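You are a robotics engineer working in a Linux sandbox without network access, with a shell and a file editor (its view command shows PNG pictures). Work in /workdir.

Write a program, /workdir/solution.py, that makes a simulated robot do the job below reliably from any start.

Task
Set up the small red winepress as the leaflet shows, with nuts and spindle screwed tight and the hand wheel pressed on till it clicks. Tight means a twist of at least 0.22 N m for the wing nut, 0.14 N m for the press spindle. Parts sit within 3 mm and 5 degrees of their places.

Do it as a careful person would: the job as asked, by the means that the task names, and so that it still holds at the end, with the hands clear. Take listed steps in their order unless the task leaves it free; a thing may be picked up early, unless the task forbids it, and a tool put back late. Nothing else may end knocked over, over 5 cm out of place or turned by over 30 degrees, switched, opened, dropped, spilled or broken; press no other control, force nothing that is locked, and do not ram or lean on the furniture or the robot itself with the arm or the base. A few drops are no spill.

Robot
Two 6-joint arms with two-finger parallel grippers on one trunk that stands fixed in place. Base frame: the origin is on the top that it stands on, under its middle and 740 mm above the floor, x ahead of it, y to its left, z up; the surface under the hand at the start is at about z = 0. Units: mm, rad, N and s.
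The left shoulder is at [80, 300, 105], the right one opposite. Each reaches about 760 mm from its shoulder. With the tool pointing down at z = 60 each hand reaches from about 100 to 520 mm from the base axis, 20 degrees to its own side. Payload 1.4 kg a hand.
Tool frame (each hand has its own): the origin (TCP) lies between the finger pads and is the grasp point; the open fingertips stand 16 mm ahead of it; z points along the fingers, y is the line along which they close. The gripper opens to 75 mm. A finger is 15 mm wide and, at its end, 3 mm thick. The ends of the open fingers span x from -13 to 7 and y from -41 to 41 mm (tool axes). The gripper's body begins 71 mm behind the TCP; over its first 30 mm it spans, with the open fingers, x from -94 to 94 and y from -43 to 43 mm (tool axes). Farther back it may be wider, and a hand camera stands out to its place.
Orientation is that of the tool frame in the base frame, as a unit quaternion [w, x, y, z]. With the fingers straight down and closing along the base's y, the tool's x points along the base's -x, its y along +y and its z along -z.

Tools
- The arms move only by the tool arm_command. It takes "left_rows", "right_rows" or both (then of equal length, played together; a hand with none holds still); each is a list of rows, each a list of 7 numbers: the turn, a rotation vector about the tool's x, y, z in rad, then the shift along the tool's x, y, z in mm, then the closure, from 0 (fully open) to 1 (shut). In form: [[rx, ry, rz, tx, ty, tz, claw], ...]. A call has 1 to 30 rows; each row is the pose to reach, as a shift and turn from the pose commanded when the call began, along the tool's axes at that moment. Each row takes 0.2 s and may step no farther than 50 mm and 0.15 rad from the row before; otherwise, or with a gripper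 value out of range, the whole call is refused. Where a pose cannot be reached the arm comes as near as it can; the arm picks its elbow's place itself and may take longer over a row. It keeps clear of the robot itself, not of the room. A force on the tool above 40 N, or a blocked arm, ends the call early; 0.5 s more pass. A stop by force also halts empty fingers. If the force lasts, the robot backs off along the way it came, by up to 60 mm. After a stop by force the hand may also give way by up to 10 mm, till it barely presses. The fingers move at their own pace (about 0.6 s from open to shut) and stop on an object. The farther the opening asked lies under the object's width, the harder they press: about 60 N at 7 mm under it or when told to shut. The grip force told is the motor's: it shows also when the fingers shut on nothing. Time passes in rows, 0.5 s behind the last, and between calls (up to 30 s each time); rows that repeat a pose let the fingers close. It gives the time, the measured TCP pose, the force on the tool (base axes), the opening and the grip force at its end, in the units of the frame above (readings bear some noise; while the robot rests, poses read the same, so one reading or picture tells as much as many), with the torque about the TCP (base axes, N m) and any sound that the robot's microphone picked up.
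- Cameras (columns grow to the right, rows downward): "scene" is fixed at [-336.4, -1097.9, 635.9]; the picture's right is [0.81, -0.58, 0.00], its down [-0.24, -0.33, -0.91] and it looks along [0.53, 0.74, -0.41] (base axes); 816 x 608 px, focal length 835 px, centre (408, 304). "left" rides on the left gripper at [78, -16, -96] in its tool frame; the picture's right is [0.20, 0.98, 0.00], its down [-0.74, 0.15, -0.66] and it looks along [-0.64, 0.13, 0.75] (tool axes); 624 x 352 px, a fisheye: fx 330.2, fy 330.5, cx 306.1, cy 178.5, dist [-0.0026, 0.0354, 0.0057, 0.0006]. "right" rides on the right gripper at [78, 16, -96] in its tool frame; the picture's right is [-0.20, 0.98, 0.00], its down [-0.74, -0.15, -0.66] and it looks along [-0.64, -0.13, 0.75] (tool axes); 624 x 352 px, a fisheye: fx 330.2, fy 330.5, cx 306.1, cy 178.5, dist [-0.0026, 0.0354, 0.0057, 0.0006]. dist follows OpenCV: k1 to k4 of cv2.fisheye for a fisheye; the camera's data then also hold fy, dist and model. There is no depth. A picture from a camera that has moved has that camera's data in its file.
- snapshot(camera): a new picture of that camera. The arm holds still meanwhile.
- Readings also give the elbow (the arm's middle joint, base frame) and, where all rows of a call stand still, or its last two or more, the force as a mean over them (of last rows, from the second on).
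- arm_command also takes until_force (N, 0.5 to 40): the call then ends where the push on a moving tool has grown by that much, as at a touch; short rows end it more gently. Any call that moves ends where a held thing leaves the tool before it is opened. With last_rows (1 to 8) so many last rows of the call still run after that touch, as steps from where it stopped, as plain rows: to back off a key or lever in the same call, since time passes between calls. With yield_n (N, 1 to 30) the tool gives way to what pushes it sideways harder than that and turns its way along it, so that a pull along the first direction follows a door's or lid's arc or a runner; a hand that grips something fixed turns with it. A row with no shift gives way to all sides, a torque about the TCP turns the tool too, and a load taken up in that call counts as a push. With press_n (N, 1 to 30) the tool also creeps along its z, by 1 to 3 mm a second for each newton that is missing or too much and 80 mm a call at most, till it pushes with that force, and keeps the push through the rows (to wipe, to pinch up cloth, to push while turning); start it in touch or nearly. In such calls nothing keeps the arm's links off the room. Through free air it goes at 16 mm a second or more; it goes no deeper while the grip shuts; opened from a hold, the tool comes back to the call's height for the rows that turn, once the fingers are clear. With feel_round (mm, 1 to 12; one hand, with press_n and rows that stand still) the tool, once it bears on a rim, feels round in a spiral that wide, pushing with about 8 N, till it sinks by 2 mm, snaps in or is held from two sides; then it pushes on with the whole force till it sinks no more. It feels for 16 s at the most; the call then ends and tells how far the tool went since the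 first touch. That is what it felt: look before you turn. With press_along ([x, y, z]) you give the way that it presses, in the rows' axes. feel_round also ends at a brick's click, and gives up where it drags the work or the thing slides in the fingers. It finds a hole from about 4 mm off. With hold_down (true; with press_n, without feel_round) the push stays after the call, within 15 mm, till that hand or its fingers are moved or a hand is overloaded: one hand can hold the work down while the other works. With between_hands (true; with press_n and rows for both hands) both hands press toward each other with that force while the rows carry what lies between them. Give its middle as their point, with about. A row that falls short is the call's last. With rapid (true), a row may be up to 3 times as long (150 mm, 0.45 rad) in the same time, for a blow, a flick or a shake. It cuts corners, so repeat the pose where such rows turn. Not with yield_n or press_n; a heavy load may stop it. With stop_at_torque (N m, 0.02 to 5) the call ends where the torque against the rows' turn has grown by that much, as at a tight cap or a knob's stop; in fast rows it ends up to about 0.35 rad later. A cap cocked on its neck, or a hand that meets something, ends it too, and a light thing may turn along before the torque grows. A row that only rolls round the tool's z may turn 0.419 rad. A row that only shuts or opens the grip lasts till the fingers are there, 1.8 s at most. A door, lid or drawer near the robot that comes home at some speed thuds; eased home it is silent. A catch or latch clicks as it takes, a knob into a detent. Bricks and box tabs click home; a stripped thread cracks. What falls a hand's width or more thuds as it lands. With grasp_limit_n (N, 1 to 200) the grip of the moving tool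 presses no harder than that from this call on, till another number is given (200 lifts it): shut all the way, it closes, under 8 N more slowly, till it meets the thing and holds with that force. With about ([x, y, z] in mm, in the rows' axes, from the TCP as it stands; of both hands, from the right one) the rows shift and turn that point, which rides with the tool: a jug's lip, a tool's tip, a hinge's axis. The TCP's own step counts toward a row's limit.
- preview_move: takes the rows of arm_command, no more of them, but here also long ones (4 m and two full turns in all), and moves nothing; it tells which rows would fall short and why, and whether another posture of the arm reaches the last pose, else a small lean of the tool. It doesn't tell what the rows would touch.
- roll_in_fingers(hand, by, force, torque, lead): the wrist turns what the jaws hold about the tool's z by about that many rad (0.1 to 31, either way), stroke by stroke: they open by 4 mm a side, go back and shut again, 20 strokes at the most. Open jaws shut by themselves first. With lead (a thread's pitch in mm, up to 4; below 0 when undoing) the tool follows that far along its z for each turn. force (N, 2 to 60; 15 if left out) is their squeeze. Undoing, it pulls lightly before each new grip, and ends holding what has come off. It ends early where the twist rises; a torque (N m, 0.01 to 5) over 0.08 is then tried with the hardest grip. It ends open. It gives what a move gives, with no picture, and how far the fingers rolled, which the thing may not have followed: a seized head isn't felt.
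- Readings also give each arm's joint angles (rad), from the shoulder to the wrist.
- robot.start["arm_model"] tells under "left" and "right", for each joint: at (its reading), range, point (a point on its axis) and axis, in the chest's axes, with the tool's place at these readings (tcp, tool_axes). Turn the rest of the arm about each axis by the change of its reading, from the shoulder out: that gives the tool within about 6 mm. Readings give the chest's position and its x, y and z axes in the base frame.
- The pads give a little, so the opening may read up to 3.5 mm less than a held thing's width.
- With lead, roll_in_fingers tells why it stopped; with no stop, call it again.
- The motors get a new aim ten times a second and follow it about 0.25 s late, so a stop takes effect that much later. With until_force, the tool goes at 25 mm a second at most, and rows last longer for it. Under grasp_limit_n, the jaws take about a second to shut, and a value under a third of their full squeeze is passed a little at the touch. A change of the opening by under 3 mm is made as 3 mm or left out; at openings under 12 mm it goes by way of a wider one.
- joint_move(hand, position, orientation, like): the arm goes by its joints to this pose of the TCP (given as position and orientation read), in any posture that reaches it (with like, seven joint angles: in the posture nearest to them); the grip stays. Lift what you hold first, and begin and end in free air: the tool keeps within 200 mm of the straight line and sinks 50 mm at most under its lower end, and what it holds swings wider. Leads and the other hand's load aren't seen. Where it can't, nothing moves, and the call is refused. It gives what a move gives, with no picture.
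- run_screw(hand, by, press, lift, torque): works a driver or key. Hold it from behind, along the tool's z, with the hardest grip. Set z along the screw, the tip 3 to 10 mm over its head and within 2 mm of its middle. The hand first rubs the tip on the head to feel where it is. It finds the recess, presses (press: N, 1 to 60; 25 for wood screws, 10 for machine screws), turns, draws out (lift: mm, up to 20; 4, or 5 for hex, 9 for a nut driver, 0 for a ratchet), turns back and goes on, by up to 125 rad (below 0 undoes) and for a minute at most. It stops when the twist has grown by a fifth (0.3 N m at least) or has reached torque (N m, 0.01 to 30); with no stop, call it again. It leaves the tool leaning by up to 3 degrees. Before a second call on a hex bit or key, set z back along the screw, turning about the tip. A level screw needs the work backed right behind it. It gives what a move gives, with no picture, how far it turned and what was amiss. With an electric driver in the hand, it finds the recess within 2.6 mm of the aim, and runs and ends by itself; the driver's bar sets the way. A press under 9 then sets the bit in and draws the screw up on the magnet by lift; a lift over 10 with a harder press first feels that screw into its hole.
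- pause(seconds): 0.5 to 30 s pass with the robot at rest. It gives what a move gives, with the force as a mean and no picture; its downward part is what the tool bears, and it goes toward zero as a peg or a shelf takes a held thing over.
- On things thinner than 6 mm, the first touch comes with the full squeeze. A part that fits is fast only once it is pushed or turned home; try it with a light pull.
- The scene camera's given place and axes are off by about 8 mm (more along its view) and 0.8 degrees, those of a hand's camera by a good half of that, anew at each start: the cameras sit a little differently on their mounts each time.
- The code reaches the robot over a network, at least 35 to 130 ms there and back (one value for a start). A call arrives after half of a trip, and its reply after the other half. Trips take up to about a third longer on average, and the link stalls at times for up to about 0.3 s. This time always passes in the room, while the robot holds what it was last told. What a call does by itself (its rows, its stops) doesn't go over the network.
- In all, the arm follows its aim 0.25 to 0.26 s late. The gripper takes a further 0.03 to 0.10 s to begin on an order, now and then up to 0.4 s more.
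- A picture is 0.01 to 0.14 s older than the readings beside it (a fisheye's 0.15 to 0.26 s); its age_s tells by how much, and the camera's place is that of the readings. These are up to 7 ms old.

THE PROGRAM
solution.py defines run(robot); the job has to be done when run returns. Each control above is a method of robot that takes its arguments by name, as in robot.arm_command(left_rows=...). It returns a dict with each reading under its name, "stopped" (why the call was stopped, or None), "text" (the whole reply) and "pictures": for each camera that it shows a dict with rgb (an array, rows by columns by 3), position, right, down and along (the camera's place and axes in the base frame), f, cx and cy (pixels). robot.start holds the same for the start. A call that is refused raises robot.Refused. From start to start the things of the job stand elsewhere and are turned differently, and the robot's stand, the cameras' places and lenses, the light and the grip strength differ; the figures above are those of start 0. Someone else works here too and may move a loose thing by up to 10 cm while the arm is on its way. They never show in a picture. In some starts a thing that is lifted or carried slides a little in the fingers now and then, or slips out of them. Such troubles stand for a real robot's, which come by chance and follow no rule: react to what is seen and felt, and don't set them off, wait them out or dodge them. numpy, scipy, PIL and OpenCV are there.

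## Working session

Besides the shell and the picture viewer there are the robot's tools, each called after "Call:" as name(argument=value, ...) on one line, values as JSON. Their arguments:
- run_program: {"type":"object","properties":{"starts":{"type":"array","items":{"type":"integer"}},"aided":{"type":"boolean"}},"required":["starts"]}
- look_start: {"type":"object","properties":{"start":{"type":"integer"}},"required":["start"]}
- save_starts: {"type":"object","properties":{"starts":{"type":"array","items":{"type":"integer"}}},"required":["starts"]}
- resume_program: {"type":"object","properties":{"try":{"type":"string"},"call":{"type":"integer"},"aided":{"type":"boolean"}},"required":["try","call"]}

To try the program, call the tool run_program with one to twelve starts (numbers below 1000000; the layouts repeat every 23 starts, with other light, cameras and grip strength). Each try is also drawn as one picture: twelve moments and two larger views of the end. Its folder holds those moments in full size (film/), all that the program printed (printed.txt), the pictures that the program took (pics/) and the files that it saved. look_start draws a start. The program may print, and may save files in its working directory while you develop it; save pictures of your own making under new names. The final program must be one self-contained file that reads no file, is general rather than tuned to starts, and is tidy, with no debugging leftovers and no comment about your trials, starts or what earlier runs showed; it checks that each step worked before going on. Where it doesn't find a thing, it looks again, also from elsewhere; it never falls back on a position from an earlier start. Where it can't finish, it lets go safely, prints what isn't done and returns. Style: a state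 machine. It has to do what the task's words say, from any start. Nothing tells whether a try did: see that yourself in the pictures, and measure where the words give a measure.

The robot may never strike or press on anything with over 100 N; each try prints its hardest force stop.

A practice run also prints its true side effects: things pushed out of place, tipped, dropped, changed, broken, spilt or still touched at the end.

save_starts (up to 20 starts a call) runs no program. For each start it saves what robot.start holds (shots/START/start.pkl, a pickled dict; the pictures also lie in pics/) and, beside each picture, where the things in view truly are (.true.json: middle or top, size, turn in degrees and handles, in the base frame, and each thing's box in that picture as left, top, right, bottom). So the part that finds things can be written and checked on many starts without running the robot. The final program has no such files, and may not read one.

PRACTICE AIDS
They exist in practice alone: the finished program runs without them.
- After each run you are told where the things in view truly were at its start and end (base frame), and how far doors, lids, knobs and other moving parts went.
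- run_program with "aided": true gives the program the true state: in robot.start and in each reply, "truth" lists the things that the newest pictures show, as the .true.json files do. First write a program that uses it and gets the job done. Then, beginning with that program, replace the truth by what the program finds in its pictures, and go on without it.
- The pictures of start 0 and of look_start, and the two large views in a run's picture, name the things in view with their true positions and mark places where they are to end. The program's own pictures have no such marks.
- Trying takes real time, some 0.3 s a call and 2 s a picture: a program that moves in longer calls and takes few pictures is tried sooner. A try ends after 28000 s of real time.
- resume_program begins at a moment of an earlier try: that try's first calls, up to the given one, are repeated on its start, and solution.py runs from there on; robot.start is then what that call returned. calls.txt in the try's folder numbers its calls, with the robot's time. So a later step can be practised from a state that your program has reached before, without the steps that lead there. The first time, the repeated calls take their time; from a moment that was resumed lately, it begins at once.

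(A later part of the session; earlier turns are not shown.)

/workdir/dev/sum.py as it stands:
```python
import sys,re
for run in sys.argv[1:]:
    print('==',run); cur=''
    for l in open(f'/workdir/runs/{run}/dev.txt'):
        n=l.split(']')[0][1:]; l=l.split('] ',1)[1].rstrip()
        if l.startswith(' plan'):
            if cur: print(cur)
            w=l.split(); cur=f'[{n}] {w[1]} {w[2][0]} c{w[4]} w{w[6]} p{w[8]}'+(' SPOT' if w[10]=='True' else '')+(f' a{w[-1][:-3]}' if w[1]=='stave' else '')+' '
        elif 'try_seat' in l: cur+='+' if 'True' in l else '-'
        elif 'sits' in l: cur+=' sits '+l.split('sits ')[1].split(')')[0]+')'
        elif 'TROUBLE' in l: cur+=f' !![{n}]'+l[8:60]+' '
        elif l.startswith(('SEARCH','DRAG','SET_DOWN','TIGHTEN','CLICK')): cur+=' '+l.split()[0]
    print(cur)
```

Call:
run_program(starts=[0,1,3,5,7,9,13,21], aided=true)

```text
start 0: the program ran to its end; ended at 2776 s after 1222 calls; force stops 7, the hardest at 42 N; side effects: none; picture: runs/018_start0/film.png
truly, at the start (base frame, mm): juice beaker middle [502.0, -65.0, 20.0], turned -106.0 degrees; stave ring middle [523.0, 207.0, 11.0], turned -166.0 degrees; oak stave middle [295.0, 288.0, 51.0], turned -77.0 degrees; oak stave middle [305.0, 247.0, 51.0], turned -77.0 degrees; oak stave middle [315.0, 205.0, 51.0], turned -77.0 degrees; oak stave middle [324.0, 163.0, 51.0], turned -77.0 degrees; oak stave middle [352.0, 301.0, 51.0], turned -77.0 degrees; oak stave middle [362.0, 260.0, 51.0], turned -77.0 degrees; oak stave middle [371.0, 218.0, 51.0], turned -77.0 degrees; oak stave middle [381.0, 176.0, 51.0], turned -77.0 degrees; basket hoop middle [518.0, 374.0, 9.0], turned -144.0 degrees; pomace parcel middle [224.0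, -451.0, 18.0], turned 164.0 degrees; oak plunger middle [394.0, -291.0, 33.0], turned -97.0 degrees; press yoke middle [390.0, 43.0, 7.0], turned -171.0 degrees; wing nut middle [575.0, -464.0, 9.0], turned 2.0 degrees; wing nut middle [475.0, -278.0, 9.0], turned -94.0 degrees
truly, at the end (base frame, mm): juice beaker middle [262.0, -200.0, 27.0], turned -65.0 degrees; stave ring middle [353.0, -110.0, 67.0], turned 90.0 degrees; oak stave middle [319.0, -143.0, 101.0], turned -135.0 degrees; oak stave middle [320.0, -76.0, 101.0], turned -45.0 degrees; oak stave middle [353.0, -157.0, 101.0], turned -90.0 degrees; oak stave middle [400.0, -110.0, 101.0], turned 0.0 degrees; oak stave middle [386.0, -76.0, 101.0], turned -135.0 degrees; oak stave middle [306.0, -110.0, 101.0], turned 180.0 degrees; oak stave middle [353.0, -63.0, 101.0], turned -90.0 degrees; oak stave middle [386.0, -143.0, 101.0], turned -45.0 degrees; basket hoop middle [352.0, -109.0, 141.0], turned 90.0 degrees; pomace parcel middle [352.0, -109.0, 79.0], turned -69.0 degrees; oak plunger middle [353.0, -113.0, 130.0], turned -72.0 degrees; press yoke middle [353.0, -111.0, 173.0], turned -90.0 degrees; wing nut middle [353.0, -20.0, 191.0], turned 36.0 degrees; wing nut middle [353.0, -200.0, 191.0], turned 45.0 degrees
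 passed its limit at 41 N (the readings are from after the stop); the commanded pose is now the measured one
STOPPED 1135 arm_command stopped in row 5 (right hand): the force on the tool passed its limit at 41 N (the readings are from after the stop); the commanded pose is now the measured one
[1135] CLICK: the right arm stopped short: stopped in row 5 (right hand): the force on the tool passed its limit at 41 N (the readings are from after the stop); the commanded pose is now the measured one
STOPPED 1151 arm_command stopped in row 5 (right hand): the force on the tool passed its limit at 41 N (the readings are from after the stop); the commanded pose is now the measured one
[1151] CLICK: the right arm stopped short: stopped in row 5 (right hand): the force on the tool passed its limit at 41 N (the readings are from after the stop); the commanded pose is now the measured one
STOPPED 1169 arm_command stopped in row 5 (right hand): the force on the tool passed its limit at 41 N (the readings are from after the stop); the commanded pose is now the measured one
[1169] CLICK: the right arm stopped short: stopped in row 5 (right hand): the force on the tool passed its limit at 41 N (the readings are from after the stop); the commanded pose is now the measured one
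STOPPED 1184 arm_command stopped in row 5 (right hand): the force on the tool passed its limit at 41 N (the readings are from after the stop); the commanded pose is now the measured one
[1184] CLICK: the right arm stopped short: stopped in row 5 (right hand): the force on the tool passed its limit at 41 N (the readings are from after the stop); the commanded pose is now the measured one
STOPPED 1200 arm_command stopped in row 3 (right hand): the force on the tool passed its limit at 42 N (the readings are from after the stop); the commanded pose is now the measured one
[1200] CLICK: the right arm stopped short: stopped in row 3 (right hand): the force on the tool passed its limit at 42 N (the readings are from after the stop); the commanded pose is now the measured one
STOPPED 1220 arm_command stopped in row 3 (right hand): the force on the tool passed its limit at 41 N (the readings are from after the stop); the commanded pose is now the measured one
[1220] CLICK: the right arm stopped short: stopped in row 3 (right hand): the force on the tool passed its limit at 41 N (the readings are from after the stop); the commanded pose is now the measured one
left ['wheel']
calls 1222 t 2776 real 3932 cpu 211

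start 1: the program ran to its end; ended at 2342 s after 1101 calls; force stops 7, the hardest at 42 N; side effects: none; picture: runs/018_start1/film.png
truly, at the start (base frame, mm): juice beaker middle [139.0, 94.0, 20.0], turned 93.0 degrees; stave ring middle [488.0, 545.0, 11.0], turned -90.0 degrees; oak stave middle [320.0, 591.0, 51.0], turned -109.0 degrees; oak stave middle [305.0, 550.0, 51.0], turned -109.0 degrees; oak stave middle [291.0, 510.0, 51.0], turned -109.0 degrees; oak stave middle [277.0, 469.0, 51.0], turned -109.0 degrees; oak stave middle [374.0, 572.0, 51.0], turned -109.0 degrees; oak stave middle [360.0, 531.0, 51.0], turned -109.0 degrees; oak stave middle [346.0, 491.0, 51.0], turned -109.0 degrees; oak stave middle [332.0, 450.0, 51.0], turned -109.0 degrees; basket hoop middle [539.0, 709.0, 9.0], turned -86.0 degrees; pomace parcel middle [284.0, -93.0, 18.0], turned 60.0 degrees; oak plunger middle [525.0, -130.0, 33.0], turned -93.0 degrees; press yoke middle [120.0, 477.0, 7.0], turned -154.0 degrees; wing nut middle [285.0, 47.0, 9.0], turned -89.0 degrees; wing nut middle [594.0, -29.0, 9.0], turned 130.0 degrees
truly, at the end (base frame, mm): juice beaker middle [263.0, 150.0, 27.0], turned -16.0 degrees; stave ring middle [353.0, 240.0, 67.0], turned 134.0 degrees; oak stave middle [352.0, 193.0, 101.0], turned -91.0 degrees; oak stave middle [319.0, 207.0, 101.0], turned -136.0 degrees; oak stave middle [400.0, 239.0, 101.0], turned 179.0 degrees; oak stave middle [386.0, 207.0, 101.0], turned -46.0 degrees; oak stave middle [353.0, 287.0, 101.0], turned -90.0 degrees; oak stave middle [386.0, 273.0, 101.0], turned -136.0 degrees; oak stave middle [306.0, 240.0, 101.0], turned 179.0 degrees; oak stave middle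 [320.0, 274.0, 101.0], turned -46.0 degrees; basket hoop middle [351.0, 240.0, 141.0], turned -136.0 degrees; oak plunger middle [352.0, 242.0, 130.0], turned -64.0 degrees; press yoke middle [353.0, 241.0, 173.0], turned -90.0 degrees; wing nut middle [353.0, 150.0, 191.0], turned 148.0 degrees; wing nut middle [353.0, 330.0, 191.0], turned 104.0 degrees; press spindle middle [353.0, 241.0, 203.0], turned 108.0 degrees
 force on the tool passed its limit at 42 N (the readings are from after the stop); the commanded pose is now the measured one
STOPPED 1013 arm_command stopped in row 5 (left hand): the force on the tool passed its limit at 41 N (the readings are from after the stop); the commanded pose is now the measured one
[1013] CLICK: the left arm stopped short: stopped in row 5 (left hand): the force on the tool passed its limit at 41 N (the readings are from after the stop); the commanded pose is now the measured one
STOPPED 1032 arm_command stopped in row 5 (left hand): the force on the tool passed its limit at 41 N (the readings are from after the stop); the commanded pose is now the measured one
[1032] CLICK: the left arm stopped short: stopped in row 5 (left hand): the force on the tool passed its limit at 41 N (the readings are from after the stop); the commanded pose is now the measured one
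STOPPED 1049 arm_command stopped in row 5 (left hand): the force on the tool passed its limit at 41 N (the readings are from after the stop); the commanded pose is now the measured one
[1049] CLICK: the left arm stopped short: stopped in row 5 (left hand): the force on the tool passed its limit at 41 N (the readings are from after the stop); the commanded pose is now the measured one
STOPPED 1067 arm_command stopped in row 5 (left hand): the force on the tool passed its limit at 41 N (the readings are from after the stop); the commanded pose is now the measured one
[1067] CLICK: the left arm stopped short: stopped in row 5 (left hand): the force on the tool passed its limit at 41 N (the readings are from after the stop); the commanded pose is now the measured one
STOPPED 1083 arm_command stopped in row 5 (left hand): the force on the tool passed its limit at 42 N (the readings are from after the stop); the commanded pose is now the measured one
[1083] CLICK: the left arm stopped short: stopped in row 5 (left hand): the force on the tool passed its limit at 42 N (the readings are from after the stop); the commanded pose is now the measured one
STOPPED 1099 arm_command stopped in row 5 (left hand): the force on the tool passed its limit at 40 N (the readings are from after the stop); the commanded pose is now the measured one
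[1099] CLICK: the left arm stopped short: stopped in row 5 (left hand): the force on the tool passed its limit at 40 N (the readings are from after the stop); the commanded pose is now the measured one
left ['wheel']
calls 1101 t 2342 real 3435 cpu 188

start 3: the program ran to its end; ended at 2353 s after 1057 calls; force stops 3, the hardest at 41 N; side effects: none; picture: runs/018_start3/film.png
truly, at the start (base frame, mm): juice beaker middle [212.0, -437.0, 20.0], turned 162.0 degrees; stave ring middle [484.0, 189.0, 11.0], turned -92.0 degrees; oak stave middle [173.0, 276.0, 51.0], turned -64.0 degrees; oak stave middle [192.0, 238.0, 51.0], turned -64.0 degrees; oak stave middle [211.0, 199.0, 51.0], turned -64.0 degrees; oak stave middle [230.0, 161.0, 51.0], turned -64.0 degrees; oak stave middle [225.0, 302.0, 51.0], turned -64.0 degrees; oak stave middle [244.0, 264.0, 51.0], turned -64.0 degrees; oak stave middle [263.0, 225.0, 51.0], turned -64.0 degrees; oak stave middle [282.0, 187.0, 51.0], turned -64.0 degrees; basket hoop middle [595.0, 333.0, 9.0], turned 173.0 degrees; pomace parcel middle [463.0, -506.0, 18.0], turned 13.0 degrees; oak plunger middle [315.0, -295.0, 33.0], turned 72.0 degrees; press yoke middle [325.0, 79.0, 7.0], turned 6.0 degrees; wing nut middle [561.0, -387.0, 9.0], turned -168.0 degrees; wing nut middle [488.0, -420.0, 9.0], turned -122.0 degrees
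truly, at the end (base frame, mm): juice beaker middle [214.0, -198.0, 27.0], turned 129.0 degrees; stave ring middle [304.0, -110.0, 67.0], turned -135.0 degrees; oak stave middle [270.0, -143.0, 101.0], turned -135.0 degrees; oak stave middle [305.0, -62.0, 101.0], turned -91.0 degrees; oak stave middle [351.0, -110.0, 101.0], turned 0.0 degrees; oak stave middle [257.0, -110.0, 101.0], turned 180.0 degrees; oak stave middle [271.0, -76.0, 101.0], turned -46.0 degrees; oak stave middle [304.0, -157.0, 101.0], turned -91.0 degrees; oak stave middle [337.0, -143.0, 101.0], turned -45.0 degrees; basket hoop middle [303.0, -109.0, 141.0], turned 89.0 degrees; oak plunger middle [303.0, -112.0, 130.0], turned 83.0 degrees; press yoke middle [305.0, -111.0, 173.0], turned 89.0 degrees; wing nut middle [305.0, -20.0, 191.0], turned 95.0 degrees; wing nut middle [303.0, -200.0, 191.0], turned 147.0 degrees; press spindle middle [305.0, -111.0, 203.0], turned 135.0 degrees; hand wheel middle [305.0, -111.0, 237.0], turned -51.0 degrees
[60] INSERT: the right arm is held back
[65] INSERT: the right arm is held back
STOPPED 579 arm_command stopped in row 15 (right hand): the torque grew by the amount asked; the commanded pose is now the measured one
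STOPPED 789 arm_command stopped in row 11 (right hand): the torque grew by the amount asked; the commanded pose is now the measured one
STOPPED 902 arm_command stopped in row 18 (left hand): the torque grew by the amount asked; the commanded pose is now the measured one
[954] CLICK: the wheel didn't click
STOPPED 969 arm_command stopped in row 5 (right hand): the force on the tool passed its limit at 40 N (the readings are from after the stop); the commanded pose is now the measured one
[969] CLICK: the right arm stopped short: stopped in row 5 (right hand): the force on the tool passed its limit at 40 N (the readings are from after the stop); the commanded pose is now the measured one
[988] CLICK: the wheel didn't click
STOPPED 1003 arm_command stopped in row 2 (right hand): the force on the tool passed its limit at 41 N (the readings are from after the stop); the commanded pose is now the measured one
[1003] CLICK: the right arm stopped short: stopped in row 2 (right hand): the force on the tool passed its limit at 41 N (the readings are from after the stop); the commanded pose is now the measured one
[1020] CLICK: the wheel didn't click
STOPPED 1037 arm_command stopped in row 5 (right hand): the force on the tool passed its limit at 41 N (the readings are from after the stop); the commanded pose is now the measured one
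[1037] CLICK: the right arm stopped short: stopped in row 5 (right hand): the force on the tool passed its limit at 41 N (the readings are from after the stop); the commanded pose is now the measured one
[1056] CLICK: the wheel didn't click
left ['wheel']
calls 1057 t 2353 real 3458 cpu 189

start 5: the program ran to its end; ended at 1599 s after 635 calls; force stops 0; side effects: none; picture: runs/018_start5/film.png
truly, at the start (base frame, mm): juice beaker middle [193.0, -380.0, 20.0], turned 11.0 degrees; stave ring middle [473.0, 86.0, 11.0], turned -88.0 degrees; oak stave middle [201.0, 243.0, 51.0], turned -51.0 degrees; oak stave middle [228.0, 210.0, 51.0], turned -51.0 degrees; oak stave middle [255.0, 177.0, 51.0], turned -51.0 degrees; oak stave middle [282.0, 143.0, 51.0], turned -51.0 degrees; oak stave middle [245.0, 280.0, 51.0], turned -51.0 degrees; oak stave middle [273.0, 247.0, 51.0], turned -51.0 degrees; oak stave middle [300.0, 213.0, 51.0], turned -51.0 degrees; oak stave middle [327.0, 180.0, 51.0], turned -51.0 degrees; basket hoop middle [535.0, 266.0, 9.0], turned -121.0 degrees; pomace parcel middle [222.0, -521.0, 18.0], turned 19.0 degrees; oak plunger middle [387.0, -351.0, 33.0], turned -113.0 degrees; press yoke middle [218.0, -1.0, 7.0], turned 177.0 degrees; wing nut middle [462.0, -515.0, 9.0], turned -81.0 degrees; wing nut middle [644.0, -467.0, 9.0], turned -131.0 degrees
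truly, at the end (base frame, mm): juice beaker middle [264.0, -249.0, 27.0], turned 6.0 degrees; stave ring middle [352.0, -160.0, 67.0], turned -45.0 degrees; oak stave middle [319.0, -126.0, 101.0], turned -45.0 degrees; oak stave middle [385.0, -192.0, 101.0], turned -45.0 degrees; oak stave middle [399.0, -160.0, 101.0], turned 0.0 degrees; oak stave middle [319.0, -193.0, 101.0], turned -135.0 degrees; oak stave middle [305.0, -160.0, 101.0], turned 0.0 degrees; oak stave middle [353.0, -112.0, 101.0], turned -90.0 degrees; oak stave middle [352.0, -206.0, 101.0], turned -90.0 degrees; basket hoop middle [350.0, -158.0, 141.0], turned -180.0 degrees; pomace parcel middle [353.0, -159.0, 79.0], turned 134.0 degrees; oak plunger middle [353.0, -161.0, 130.0], turned -90.0 degrees; press yoke middle [542.0, 171.0, 7.0], turned 158.0 degrees; wing nut middle [462.0, -515.0, 9.0], turned -81.0 degrees; wing nut middle [644.0, -467.0, 9.0], turned -131.0 degrees; press spindle middle [510.0, -223.0, 12.0], turned -70.0 degrees
[81] FETCH: the right arm is held back
[82] RECOVER: the right arm is held back
[83] RECOVER: the right arm is held back
[170] INSERT: the ring doesn't go into its seat
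[178] SET_DOWN: the right arm is held back
[184] FETCH: the right arm is held back
[487] INSERT: the stave doesn't go into its seat
[621] FETCH: the left arm is held back
[622] RECOVER: the left arm is held back
[623] RECOVER: the left arm is held back
[624] RECOVER: the left arm is held back
[625] RECOVER: the left arm is held back
left ['yoke', 'nut', 'spindle', 'wheel']
calls 635 t 1599 real 2163 cpu 158

start 7: the program ran to its end; ended at 2397 s after 1089 calls; force stops 5, the hardest at 41 N; side effects: none; picture: runs/018_start7/film.png
truly, at the start (base frame, mm): juice beaker middle [494.0, -255.0, 20.0], turned 92.0 degrees; stave ring middle [464.0, 178.0, 11.0], turned -12.0 degrees; oak stave middle [263.0, 329.0, 51.0], turned -83.0 degrees; oak stave middle [269.0, 286.0, 51.0], turned -83.0 degrees; oak stave middle [274.0, 244.0, 51.0], turned -83.0 degrees; oak stave middle [279.0, 201.0, 51.0], turned -83.0 degrees; oak stave middle [321.0, 336.0, 51.0], turned -83.0 degrees; oak stave middle [326.0, 293.0, 51.0], turned -83.0 degrees; oak stave middle [331.0, 251.0, 51.0], turned -83.0 degrees; oak stave middle [336.0, 208.0, 51.0], turned -83.0 degrees; basket hoop middle [547.0, 338.0, 9.0], turned 16.0 degrees; pomace parcel middle [154.0, -357.0, 18.0], turned 164.0 degrees; oak plunger middle [487.0, -366.0, 33.0], turned -22.0 degrees; press yoke middle [394.0, 37.0, 7.0], turned 175.0 degrees; wing nut middle [598.0, -381.0, 9.0], turned 128.0 degrees; wing nut middle [500.0, -97.0, 9.0], turned 10.0 degrees
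truly, at the end (base frame, mm): juice beaker middle [265.0, -199.0, 27.0], turned 134.0 degrees; stave ring middle [353.0, -110.0, 67.0], turned -90.0 degrees; oak stave middle [319.0, -77.0, 101.0], turned 135.0 degrees; oak stave middle [306.0, -110.0, 101.0], turned 180.0 degrees; oak stave middle [352.0, -157.0, 101.0], turned -90.0 degrees; oak stave middle [353.0, -63.0, 101.0], turned -90.0 degrees; oak stave middle [319.0, -143.0, 101.0], turned -135.0 degrees; oak stave middle [386.0, -143.0, 101.0], turned 135.0 degrees; oak stave middle [386.0, -77.0, 101.0], turned -135.0 degrees; basket hoop middle [352.0, -111.0, 141.0], turned -46.0 degrees; pomace parcel middle [353.0, -109.0, 79.0], turned 31.0 degrees; oak plunger middle [352.0, -110.0, 130.0], turned 13.0 degrees; press yoke middle [353.0, -111.0, 173.0], turned -90.0 degrees; wing nut middle [353.0, -20.0, 191.0], turned 39.0 degrees; wing nut middle [353.0, -200.0, 191.0], turned 118.0 degrees; hand wheel middle [353.0, -111.0, 237.0], turned 136.0 degrees
and): the torque grew by the amount asked; the commanded pose is now the measured one
STOPPED 956 arm_command stopped in row 18 (right hand): the torque grew by the amount asked; the commanded pose is now the measured one
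STOPPED 975 arm_command stopped in row 15 (right hand): the held thing left the tool; the commanded pose is now the measured one
[975] INSERT: the right arm stopped short: stopped in row 15 (right hand): the held thing left the tool; the commanded pose is now the measured one
STOPPED 1018 arm_command stopped in row 5 (right hand): the force on the tool passed its limit at 41 N (the readings are from after the stop); the commanded pose is now the measured one
[1018] CLICK: the right arm stopped short: stopped in row 5 (right hand): the force on the tool passed its limit at 41 N (the readings are from after the stop); the commanded pose is now the measured one
STOPPED 1035 arm_command stopped in row 5 (right hand): the force on the tool passed its limit at 40 N (the readings are from after the stop); the commanded pose is now the measured one
[1035] CLICK: the right arm stopped short: stopped in row 5 (right hand): the force on the tool passed its limit at 40 N (the readings are from after the stop); the commanded pose is now the measured one
STOPPED 1050 arm_command stopped in row 5 (right hand): the force on the tool passed its limit at 41 N (the readings are from after the stop); the commanded pose is now the measured one
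[1050] CLICK: the right arm stopped short: stopped in row 5 (right hand): the force on the tool passed its limit at 41 N (the readings are from after the stop); the commanded pose is now the measured one
STOPPED 1069 arm_command stopped in row 5 (right hand): the force on the tool passed its limit at 41 N (the readings are from after the stop); the commanded pose is now the measured one
[1069] CLICK: the right arm stopped short: stopped in row 5 (right hand): the force on the tool passed its limit at 41 N (the readings are from after the stop); the commanded pose is now the measured one
STOPPED 1087 arm_command stopped in row 5 (right hand): the force on the tool passed its limit at 40 N (the readings are from after the stop); the commanded pose is now the measured one
[1087] CLICK: the right arm stopped short: stopped in row 5 (right hand): the force on the tool passed its limit at 40 N (the readings are from after the stop); the commanded pose is now the measured one
left ['wheel']
calls 1089 t 2397 real 3456 cpu 197

start 9: the program ran to its end; ended at 2747 s after 1253 calls; force stops 7, the hardest at 41 N; side effects: none; picture: runs/018_start9/film.png
truly, at the start (base frame, mm): juice beaker middle [402.0, -314.0, 20.0], turned -43.0 degrees; stave ring middle [444.0, 189.0, 11.0], turned -68.0 degrees; oak stave middle [207.0, 317.0, 51.0], turned -65.0 degrees; oak stave middle [226.0, 278.0, 51.0], turned -65.0 degrees; oak stave middle [244.0, 239.0, 51.0], turned -65.0 degrees; oak stave middle [263.0, 200.0, 51.0], turned -65.0 degrees; oak stave middle [260.0, 342.0, 51.0], turned -65.0 degrees; oak stave middle [278.0, 303.0, 51.0], turned -65.0 degrees; oak stave middle [297.0, 264.0, 51.0], turned -65.0 degrees; oak stave middle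 [315.0, 225.0, 51.0], turned -65.0 degrees; basket hoop middle [556.0, 369.0, 9.0], turned -169.0 degrees; pomace parcel middle [208.0, -377.0, 18.0], turned -172.0 degrees; oak plunger middle [302.0, -308.0, 33.0], turned -97.0 degrees; press yoke middle [362.0, 62.0, 7.0], turned -178.0 degrees; wing nut middle [442.0, -237.0, 9.0], turned -33.0 degrees; wing nut middle [393.0, -496.0, 9.0], turned -22.0 degrees
truly, at the end (base frame, mm): juice beaker middle [220.0, -194.0, 27.0], turned 41.0 degrees; stave ring middle [317.0, -112.0, 67.0], turned 175.0 degrees; oak stave middle [321.0, -65.0, 101.0], turned -95.0 degrees; oak stave middle [287.0, -76.0, 101.0], turned -50.0 degrees; oak stave middle [347.0, -148.0, 101.0], turned -50.0 degrees; oak stave middle [313.0, -159.0, 101.0], turned -95.0 degrees; oak stave middle [270.0, -108.0, 101.0], turned 175.0 degrees; oak stave middle [364.0, -116.0, 101.0], turned 175.0 degrees; oak stave middle [281.0, -142.0, 101.0], turned -140.0 degrees; oak stave middle [353.0, -82.0, 101.0], turned -140.0 degrees; basket hoop middle [316.0, -112.0, 141.0], turned 130.0 degrees; pomace parcel middle [317.0, -112.0, 79.0], turned 177.0 degrees; oak plunger middle [315.0, -113.0, 130.0], turned -94.0 degrees; press yoke middle [317.0, -113.0, 173.0], turned -95.0 degrees; wing nut middle [309.0, -202.0, 191.0], turned 141.0 degrees; wing nut middle [325.0, -23.0, 191.0], turned -69.0 degrees
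 passed its limit at 41 N (the readings are from after the stop); the commanded pose is now the measured one
STOPPED 1168 arm_command stopped in row 5 (right hand): the force on the tool passed its limit at 41 N (the readings are from after the stop); the commanded pose is now the measured one
[1168] CLICK: the right arm stopped short: stopped in row 5 (right hand): the force on the tool passed its limit at 41 N (the readings are from after the stop); the commanded pose is now the measured one
STOPPED 1184 arm_command stopped in row 5 (right hand): the force on the tool passed its limit at 41 N (the readings are from after the stop); the commanded pose is now the measured one
[1184] CLICK: the right arm stopped short: stopped in row 5 (right hand): the force on the tool passed its limit at 41 N (the readings are from after the stop); the commanded pose is now the measured one
STOPPED 1204 arm_command stopped in row 5 (right hand): the force on the tool passed its limit at 41 N (the readings are from after the stop); the commanded pose is now the measured one
[1204] CLICK: the right arm stopped short: stopped in row 5 (right hand): the force on the tool passed its limit at 41 N (the readings are from after the stop); the commanded pose is now the measured one
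STOPPED 1219 arm_command stopped in row 5 (right hand): the force on the tool passed its limit at 41 N (the readings are from after the stop); the commanded pose is now the measured one
[1219] CLICK: the right arm stopped short: stopped in row 5 (right hand): the force on the tool passed its limit at 41 N (the readings are from after the stop); the commanded pose is now the measured one
STOPPED 1236 arm_command stopped in row 5 (right hand): the force on the tool passed its limit at 41 N (the readings are from after the stop); the commanded pose is now the measured one
[1236] CLICK: the right arm stopped short: stopped in row 5 (right hand): the force on the tool passed its limit at 41 N (the readings are from after the stop); the commanded pose is now the measured one
STOPPED 1251 arm_command stopped in row 5 (right hand): the force on the tool passed its limit at 41 N (the readings are from after the stop); the commanded pose is now the measured one
[1251] CLICK: the right arm stopped short: stopped in row 5 (right hand): the force on the tool passed its limit at 41 N (the readings are from after the stop); the commanded pose is now the measured one
left ['wheel']
calls 1253 t 2747 real 3902 cpu 203

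start 13: the program ran to its end; ended at 2270 s after 1040 calls; force stops 7, the hardest at 42 N; side effects: none; picture: runs/018_start13/film.png
truly, at the start (base frame, mm): juice beaker middle [250.0, 25.0, 20.0], turned -101.0 degrees; stave ring middle [549.0, 546.0, 11.0], turned -79.0 degrees; oak stave middle [307.0, 569.0, 51.0], turned -93.0 degrees; oak stave middle [305.0, 526.0, 51.0], turned -93.0 degrees; oak stave middle [303.0, 483.0, 51.0], turned -93.0 degrees; oak stave middle [300.0, 440.0, 51.0], turned -93.0 degrees; oak stave middle [365.0, 566.0, 51.0], turned -93.0 degrees; oak stave middle [363.0, 523.0, 51.0], turned -93.0 degrees; oak stave middle [360.0, 480.0, 51.0], turned -93.0 degrees; oak stave middle [358.0, 437.0, 51.0], turned -93.0 degrees; basket hoop middle [645.0, 704.0, 9.0], turned -71.0 degrees; pomace parcel middle [490.0, 188.0, 18.0], turned 61.0 degrees; oak plunger middle [475.0, 17.0, 33.0], turned -94.0 degrees; press yoke middle [150.0, 422.0, 7.0], turned 81.0 degrees; wing nut middle [490.0, -157.0, 9.0], turned 118.0 degrees; wing nut middle [155.0, -95.0, 9.0], turned -90.0 degrees
truly, at the end (base frame, mm): juice beaker middle [263.0, 149.0, 27.0], turned -87.0 degrees; stave ring middle [353.0, 239.0, 67.0], turned 133.0 degrees; oak stave middle [400.0, 238.0, 101.0], turned 178.0 degrees; oak stave middle [352.0, 192.0, 101.0], turned -92.0 degrees; oak stave middle [319.0, 207.0, 101.0], turned -137.0 degrees; oak stave middle [355.0, 287.0, 101.0], turned -92.0 degrees; oak stave middle [306.0, 241.0, 101.0], turned 178.0 degrees; oak stave middle [388.0, 271.0, 101.0], turned -137.0 degrees; oak stave middle [321.0, 274.0, 101.0], turned -47.0 degrees; oak stave middle [386.0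, 205.0, 101.0], turned -47.0 degrees; basket hoop middle [352.0, 239.0, 141.0], turned -137.0 degrees; pomace parcel middle [353.0, 241.0, 79.0], turned 150.0 degrees; oak plunger middle [352.0, 240.0, 130.0], turned -50.0 degrees; press yoke middle [353.0, 240.0, 173.0], turned -90.0 degrees; wing nut middle [354.0, 329.0, 191.0], turned 115.0 degrees; wing nut middle [353.0, 149.0, 191.0], turned 150.0 degrees
): the force on the tool passed its limit at 41 N (the readings are from after the stop); the commanded pose is now the measured one
STOPPED 952 arm_command stopped in row 2 (left hand): the force on the tool passed its limit at 42 N (the readings are from after the stop); the commanded pose is now the measured one
[952] CLICK: the left arm stopped short: stopped in row 2 (left hand): the force on the tool passed its limit at 42 N (the readings are from after the stop); the commanded pose is now the measured one
STOPPED 970 arm_command stopped in row 3 (left hand): the force on the tool passed its limit at 42 N (the readings are from after the stop); the commanded pose is now the measured one
[970] CLICK: the left arm stopped short: stopped in row 3 (left hand): the force on the tool passed its limit at 42 N (the readings are from after the stop); the commanded pose is now the measured one
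STOPPED 986 arm_command stopped in row 3 (left hand): the force on the tool passed its limit at 41 N (the readings are from after the stop); the commanded pose is now the measured one
[986] CLICK: the left arm stopped short: stopped in row 3 (left hand): the force on the tool passed its limit at 41 N (the readings are from after the stop); the commanded pose is now the measured one
STOPPED 1006 arm_command stopped in row 2 (left hand): the force on the tool passed its limit at 41 N (the readings are from after the stop); the commanded pose is now the measured one
[1006] CLICK: the left arm stopped short: stopped in row 2 (left hand): the force on the tool passed its limit at 41 N (the readings are from after the stop); the commanded pose is now the measured one
STOPPED 1022 arm_command stopped in row 2 (left hand): the force on the tool passed its limit at 41 N (the readings are from after the stop); the commanded pose is now the measured one
[1022] CLICK: the left arm stopped short: stopped in row 2 (left hand): the force on the tool passed its limit at 41 N (the readings are from after the stop); the commanded pose is now the measured one
STOPPED 1038 arm_command stopped in row 3 (left hand): the force on the tool passed its limit at 42 N (the readings are from after the stop); the commanded pose is now the measured one
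[1038] CLICK: the left arm stopped short: stopped in row 3 (left hand): the force on the tool passed its limit at 42 N (the readings are from after the stop); the commanded pose is now the measured one
left ['wheel']
calls 1040 t 2270 real 3506 cpu 189

start 21: the program ran to its end; ended at 2451 s after 1137 calls; force stops 7, the hardest at 42 N; side effects: none; picture: runs/018_start21/film.png
truly, at the start (base frame, mm): juice beaker middle [498.0, -231.0, 20.0], turned 143.0 degrees; stave ring middle [136.0, -51.0, 11.0], turned 178.0 degrees; oak stave middle [255.0, 282.0, 51.0], turned -92.0 degrees; oak stave middle [253.0, 239.0, 51.0], turned -92.0 degrees; oak stave middle [252.0, 197.0, 51.0], turned -92.0 degrees; oak stave middle [250.0, 154.0, 51.0], turned -92.0 degrees; oak stave middle [313.0, 280.0, 51.0], turned -92.0 degrees; oak stave middle [311.0, 237.0, 51.0], turned -92.0 degrees; oak stave middle [310.0, 194.0, 51.0], turned -92.0 degrees; oak stave middle [308.0, 151.0, 51.0], turned -92.0 degrees; basket hoop middle [555.0, 162.0, 9.0], turned -123.0 degrees; pomace parcel middle [174.0, -362.0, 18.0], turned -114.0 degrees; oak plunger middle [369.0, -359.0, 33.0], turned -126.0 degrees; press yoke middle [412.0, 12.0, 7.0], turned -170.0 degrees; wing nut middle [468.0, -562.0, 9.0], turned -7.0 degrees; wing nut middle [209.0, -458.0, 9.0], turned -30.0 degrees
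truly, at the end (base frame, mm): juice beaker middle [264.0, -250.0, 27.0], turned 129.0 degrees; stave ring middle [353.0, -160.0, 67.0], turned 134.0 degrees; oak stave middle [319.0, -193.0, 101.0], turned -136.0 degrees; oak stave middle [320.0, -126.0, 101.0], turned -46.0 degrees; oak stave middle [352.0, -207.0, 101.0], turned -91.0 degrees; oak stave middle [386.0, -127.0, 101.0], turned -136.0 degrees; oak stave middle [305.0, -159.0, 101.0], turned 180.0 degrees; oak stave middle [353.0, -113.0, 101.0], turned -91.0 degrees; oak stave middle [386.0, -194.0, 101.0], turned 135.0 degrees; oak stave middle [400.0, -160.0, 101.0], turned -1.0 degrees; basket hoop middle [353.0, -161.0, 141.0], turned 180.0 degrees; pomace parcel middle [352.0, -159.0, 79.0], turned 112.0 degrees; oak plunger middle [353.0, -159.0, 130.0], turned -91.0 degrees; press yoke middle [353.0, -159.0, 173.0], turned 89.0 degrees; wing nut middle [353.0, -70.0, 191.0], turned 80.0 degrees; wing nut middle [353.0, -250.0, 191.0], turned 75.0 degrees
 passed its limit at 40 N (the readings are from after the stop); the commanded pose is now the measured one
STOPPED 1053 arm_command stopped in row 5 (right hand): the force on the tool passed its limit at 41 N (the readings are from after the stop); the commanded pose is now the measured one
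[1053] CLICK: the right arm stopped short: stopped in row 5 (right hand): the force on the tool passed its limit at 41 N (the readings are from after the stop); the commanded pose is now the measured one
STOPPED 1070 arm_command stopped in row 5 (right hand): the force on the tool passed its limit at 40 N (the readings are from after the stop); the commanded pose is now the measured one
[1070] CLICK: the right arm stopped short: stopped in row 5 (right hand): the force on the tool passed its limit at 40 N (the readings are from after the stop); the commanded pose is now the measured one
STOPPED 1086 arm_command stopped in row 5 (right hand): the force on the tool passed its limit at 40 N (the readings are from after the stop); the commanded pose is now the measured one
[1086] CLICK: the right arm stopped short: stopped in row 5 (right hand): the force on the tool passed its limit at 40 N (the readings are from after the stop); the commanded pose is now the measured one
STOPPED 1104 arm_command stopped in row 5 (right hand): the force on the tool passed its limit at 40 N (the readings are from after the stop); the commanded pose is now the measured one
[1104] CLICK: the right arm stopped short: stopped in row 5 (right hand): the force on the tool passed its limit at 40 N (the readings are from after the stop); the commanded pose is now the measured one
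STOPPED 1119 arm_command stopped in row 5 (right hand): the force on the tool passed its limit at 40 N (the readings are from after the stop); the commanded pose is now the measured one
[1119] CLICK: the right arm stopped short: stopped in row 5 (right hand): the force on the tool passed its limit at 40 N (the readings are from after the stop); the commanded pose is now the measured one
STOPPED 1135 arm_command stopped in row 3 (right hand): the force on the tool passed its limit at 42 N (the readings are from after the stop); the commanded pose is now the measured one
[1135] CLICK: the right arm stopped short: stopped in row 3 (right hand): the force on the tool passed its limit at 42 N (the readings are from after the stop); the commanded pose is now the measured one
left ['wheel']
calls 1137 t 2450 real 3515 cpu 199
```

```bash
cd /workdir && python3 dev/sum.py 018_start0 018_start3 018_start7 | cut -c1-330; ls runs/018_start0
```

```text
== 018_start0
[46] beaker r c1.2 w53 p15 -+ sits (-1.4 0.1 0.2 | 0.2 0.7 -0.3)
[77] ring l c2.2 w18.6 p20 + sits (0.0 0.0 0.0 | 0.0 -0.0 -0.0)
[105] parcel r c2.3 w58 p10  SEARCH
[173] parcel r c2.3 w58 p20 + sits (-0.6 0.3 -0.1 | -0.5 0.6 -0.3)
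[193] stave l c1.5 w12 p30 a-135 + sits (-0.0 0.0 0.0 | -0.0 -0.0 0.0)
[218] stave r c2.1 w12 p40 a180 + sits (-0.0 0.0 -0.0 | 0.0 -0.0 0.0)
[242] stave r c3.2 w12 p45 a135 + sits (-0.0 0.0 0.0 | 0.0 0.0 -0.0)
[266] stave r c2.4 w12 p50 a90 + sits (0.0 0.0 -0.0 | 0.0 -0.0 0.0)
[291] stave l c2.1 w12 p40 a-90 + sits (0.0 -0.0 0.0 | -0.0 0.0 0.0)
[316] stave r c3.0 w12 p60 a-45 ---+ sits (0.0 0.0 0.0 | -0.0 -0.0 0.0)
[366] stave l c1.8 w12 p30 a0 + sits (-0.0 0.0 0.0 | -0.0 0.0 0.0)
[391] stave l c2.0 w12 p30 a45 + sits (-0.0 0.0 0.0 | -0.0 0.0 0.0)
[415] hoop l c3.2 w15 p30 -+ sits (-0.0 0.0 0.0 | 0.0 -0.0 -0.0)
[450] plunger r c1.3 w27.8 p25 + sits (0.2 -0.6 -0.6 | 0.6 0.1 0.3)
[477] yoke r c2.7 w27.8 p30 + sits (-0.0 0.0 0.0 | -0.0 0.0 0.0)
[501] nut r c3.0 w37.6 p-45 + sits (0.0 -0.0 9.0 | -0.0 0.0 -15.2) TIGHTEN TIGHTEN
[690] nut r c3.5 w37.6 p-115 SPOT  SET_DOWN SEARCH
[717] nut l c7.4 w37.6 p100 -+ sits (-0.0 -0.0 7.1 | 0.0 -0.0 -16.4) TIGHTEN
[921] spindle r c2.4 w29 p75  !![933]INSERT the right arm stopped short: stopped in row 5  SEARCH
[944] spindle r c0.4 w13.5 p90 SPOT  SET_DOWN SEARCH
[970] spindle l c1.7 w29 p55 + sits (-0.0 -0.0 14.2 | 0.0 -0.0 -13.7) TIGHTEN
[1086] wheel r c2.0 w58 p30 + sits (0.0 -0.0 1.5 | -0.0 -0.0 -0.5) CLICK !![1119]CLICK the right arm stopped short: stopped in row 5   sits (0.0 -0.0 1.1 | 0.0 -0.0 -0.0) CLICK !![1135]CLICK the right arm stopped short: stopped in row 5   sits (0.0 0.0 0.8 | 0.0 -0.0 -0.2) CLICK !![1151]CLICK the right arm stopped short: stopped
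== 018_start3
[46] beaker r c2.5 w53 p25  !![60]INSERT the right arm is held back  !![65]INSERT the right arm is held back  SET_DOWN
[75] beaker r c2.4 w53 p-35 + sits (0.5 0.4 -0.4 | -0.3 -0.3 -0.1)
[98] ring l c2.1 w18.6 p15 + sits (0.0 0.0 0.0 | 0.0 -0.0 -0.0)
[122] parcel r c2.3 w58 p20 + sits (-0.9 0.4 -0.2 | 0.2 0.2 1.1)
[146] stave r c1.3 w26 p30 a-135 + sits (0.0 -0.0 0.0 | 0.0 0.0 0.0)
[166] stave r c1.9 w12 p35 a180 + sits (-0.0 -0.0 -0.0 | -0.0 -0.0 0.0)
[187] stave r c1.8 w12 p35 a135 -+ sits (0.0 -0.0 0.0 | -0.0 -0.0 -0.0)
[213] stave r c2.2 w12 p45 a90 + sits (0.0 0.0 0.0 | -0.0 -0.0 0.0)
[235] stave l c1.4 w26 p25 a-45 + sits (-0.0 -0.0 0.0 | -0.0 0.0 0.0)
[261] stave l c2.5 w12 p30 a-90 + sits (0.0 0.0 -0.0 | -0.0 0.0 -0.0)
[285] stave l c2.5 w12 p20 a0 + sits (-0.0 -0.0 0.0 | -0.0 0.0 -0.0)
[308] stave r c5.7 w26 p50 a45 + sits (-0.0 0.0 -0.0 | 0.0 -0.0 0.0)
[331] hoop l c2.7 w15 p30 + sits (0.0 0.0 0.0 | 0.0 -0.0 -0.0)
[356] plunger r c1.2 w27.8 p25 + sits (-0.8 -1.1 -0.1 | 0.1 -0.1 0.7)
[379] yoke r c2.3 w27.8 p25 + sits (0.0 -0.0 0.0 | -0.0 0.0 0.0)
[403] nut r c2.6 w37.6 p-60 + sits (0.0 0.0 9.3 | 0.0 -0.0 -15.0) TIGHTEN
[587] nut r c0.6 w18 p15 SPOT  SET_DOWN SEARCH
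[614] nut r c8.3 w37.6 p90 + sits (-0.0 -0.0 8.2 | 0.0 -0.0 -23.6) TIGHTEN
[799] spindle r c1.7 w29 p60 + sits (0.0 0.0 16.0 | 0.0 0.0 -16.6) TIGHTEN
[909] wheel r c2.5 w58 p35 + sits (-0.0 0.0 1.9 | -0.0 0.0 0.4) CLICK !![954]CLICK the wheel didn't click  sits (0.0 -0.0 0.6 | 0.0 0.0 -0.4) CLICK !![969]CLICK the right arm stopped short: stopped in row 5   sits (-0.0 0.0 0.5 | 0.0 0.0 -0.6) CLICK !![988]CLICK the wheel didn't click  sits (0.0 0.0 0.6 | -0.0 -0.0 0.1) CLICK !!
== 018_start7
[46] beaker r c1.1 w53 p15 + sits (0.9 0.5 0.4 | -0.2 0.5 0.0)
[67] ring l c2.2 w18.6 p20 + sits (-0.0 0.0 0.0 | -0.0 0.0 -0.0)
[91] parcel r c3.1 w58 p-15 + sits (-0.1 0.5 0.5 | -0.3 -0.1 0.4)
[112] stave l c1.5 w12 p30 a-135 + sits (0.0 0.0 -0.0 | 0.0 -0.0 -0.0)
[137] stave r c2.7 w12 p50 a180 + sits (-0.0 -0.0 0.0 | -0.0 0.0 -0.0)
[161] stave l c0.6 w12 p20 SPOT a135  SET_DOWN
[180] stave r c1.5 w12 p30 a135 + sits (-0.0 0.0 0.0 | -0.0 -0.0 -0.0)
[201] stave l c3.1 w12 p60 a90 + sits (0.0 0.0 0.0 | -0.0 -0.0 0.0)
[226] stave l c1.8 w12 p35 a45 -+ sits (-0.0 0.0 0.0 | -0.0 0.0 -0.0)
[259] stave l c2.1 w12 p35 a-90 + sits (0.0 0.0 0.0 | -0.0 0.0 -0.0)
[281] stave l c2.2 w12 p30 a0 -+ sits (0.0 -0.0 0.0 | 0.0 0.0 -0.0)
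[314] stave l c0.5 w12 p10 SPOT a-45  SET_DOWN
[332] stave r c1.6 w12 p25 a-45 + sits (0.0 -0.0 -0.0 | -0.0 -0.0 -0.0)
[353] hoop l c3.2 w15 p30 + sits (-0.0 0.0 0.0 | 0.0 0.0 -0.0)
[379] plunger r c1.3 w27.8 p30 + sits (-0.8 0.8 -0.0 | 0.0 0.1 1.0)
[404] yoke l c3.0 w27.8 p40  !![416]INSERT the left arm is held back  !![417]RECOVER the left arm is held back  SET_DOWN
[426] yoke r c3.0 w27.8 p-30 + sits (0.0 -0.0 -0.0 | -0.0 -0.0 -0.0)
[452] nut r c2.8 w37.6 p75 + sits (-0.0 0.0 7.2 | 0.0 0.0 -13.9) TIGHTEN
[638] nut r c1.1 w37.6 p120 SPOT  SET_DOWN SEARCH
[665] nut l c7.4 w37.6 p100 + sits (0.0 -0.0 6.4 | -0.0 0.0 -15.0) TIGHTEN
[858] spindle r c3.8 w29 p100 + sits (0.0 -0.0 15.2 | -0.0 0.0 -17.3) TIGHTEN
[964] wheel r c2.2 w58 p30  !![975]INSERT the right arm stopped short: stopped in row 1  SEARCH
[984] wheel r c2.4 w58 p35 + sits (0.0 -0.0 2.1 | -0.0 -0.0 -0.6) CLICK !![1018]CLICK the right arm stopped short: stopped in row 5   sits (0.0 0.0 1.5 | 0.0 0.0 -1.4) CLICK !![1035]CLICK the right arm stopped short: stopped in row 5   sits (-0.0 -0.0 0.9 | 0.0 -0.0 -1.4) CLICK !![1050]CLICK the right arm stopped short: stopped 
calls.txt
cfg.json
ck
dev.txt
film
film.png
log.pkl
ov
pics
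printed.txt
solution.py
```

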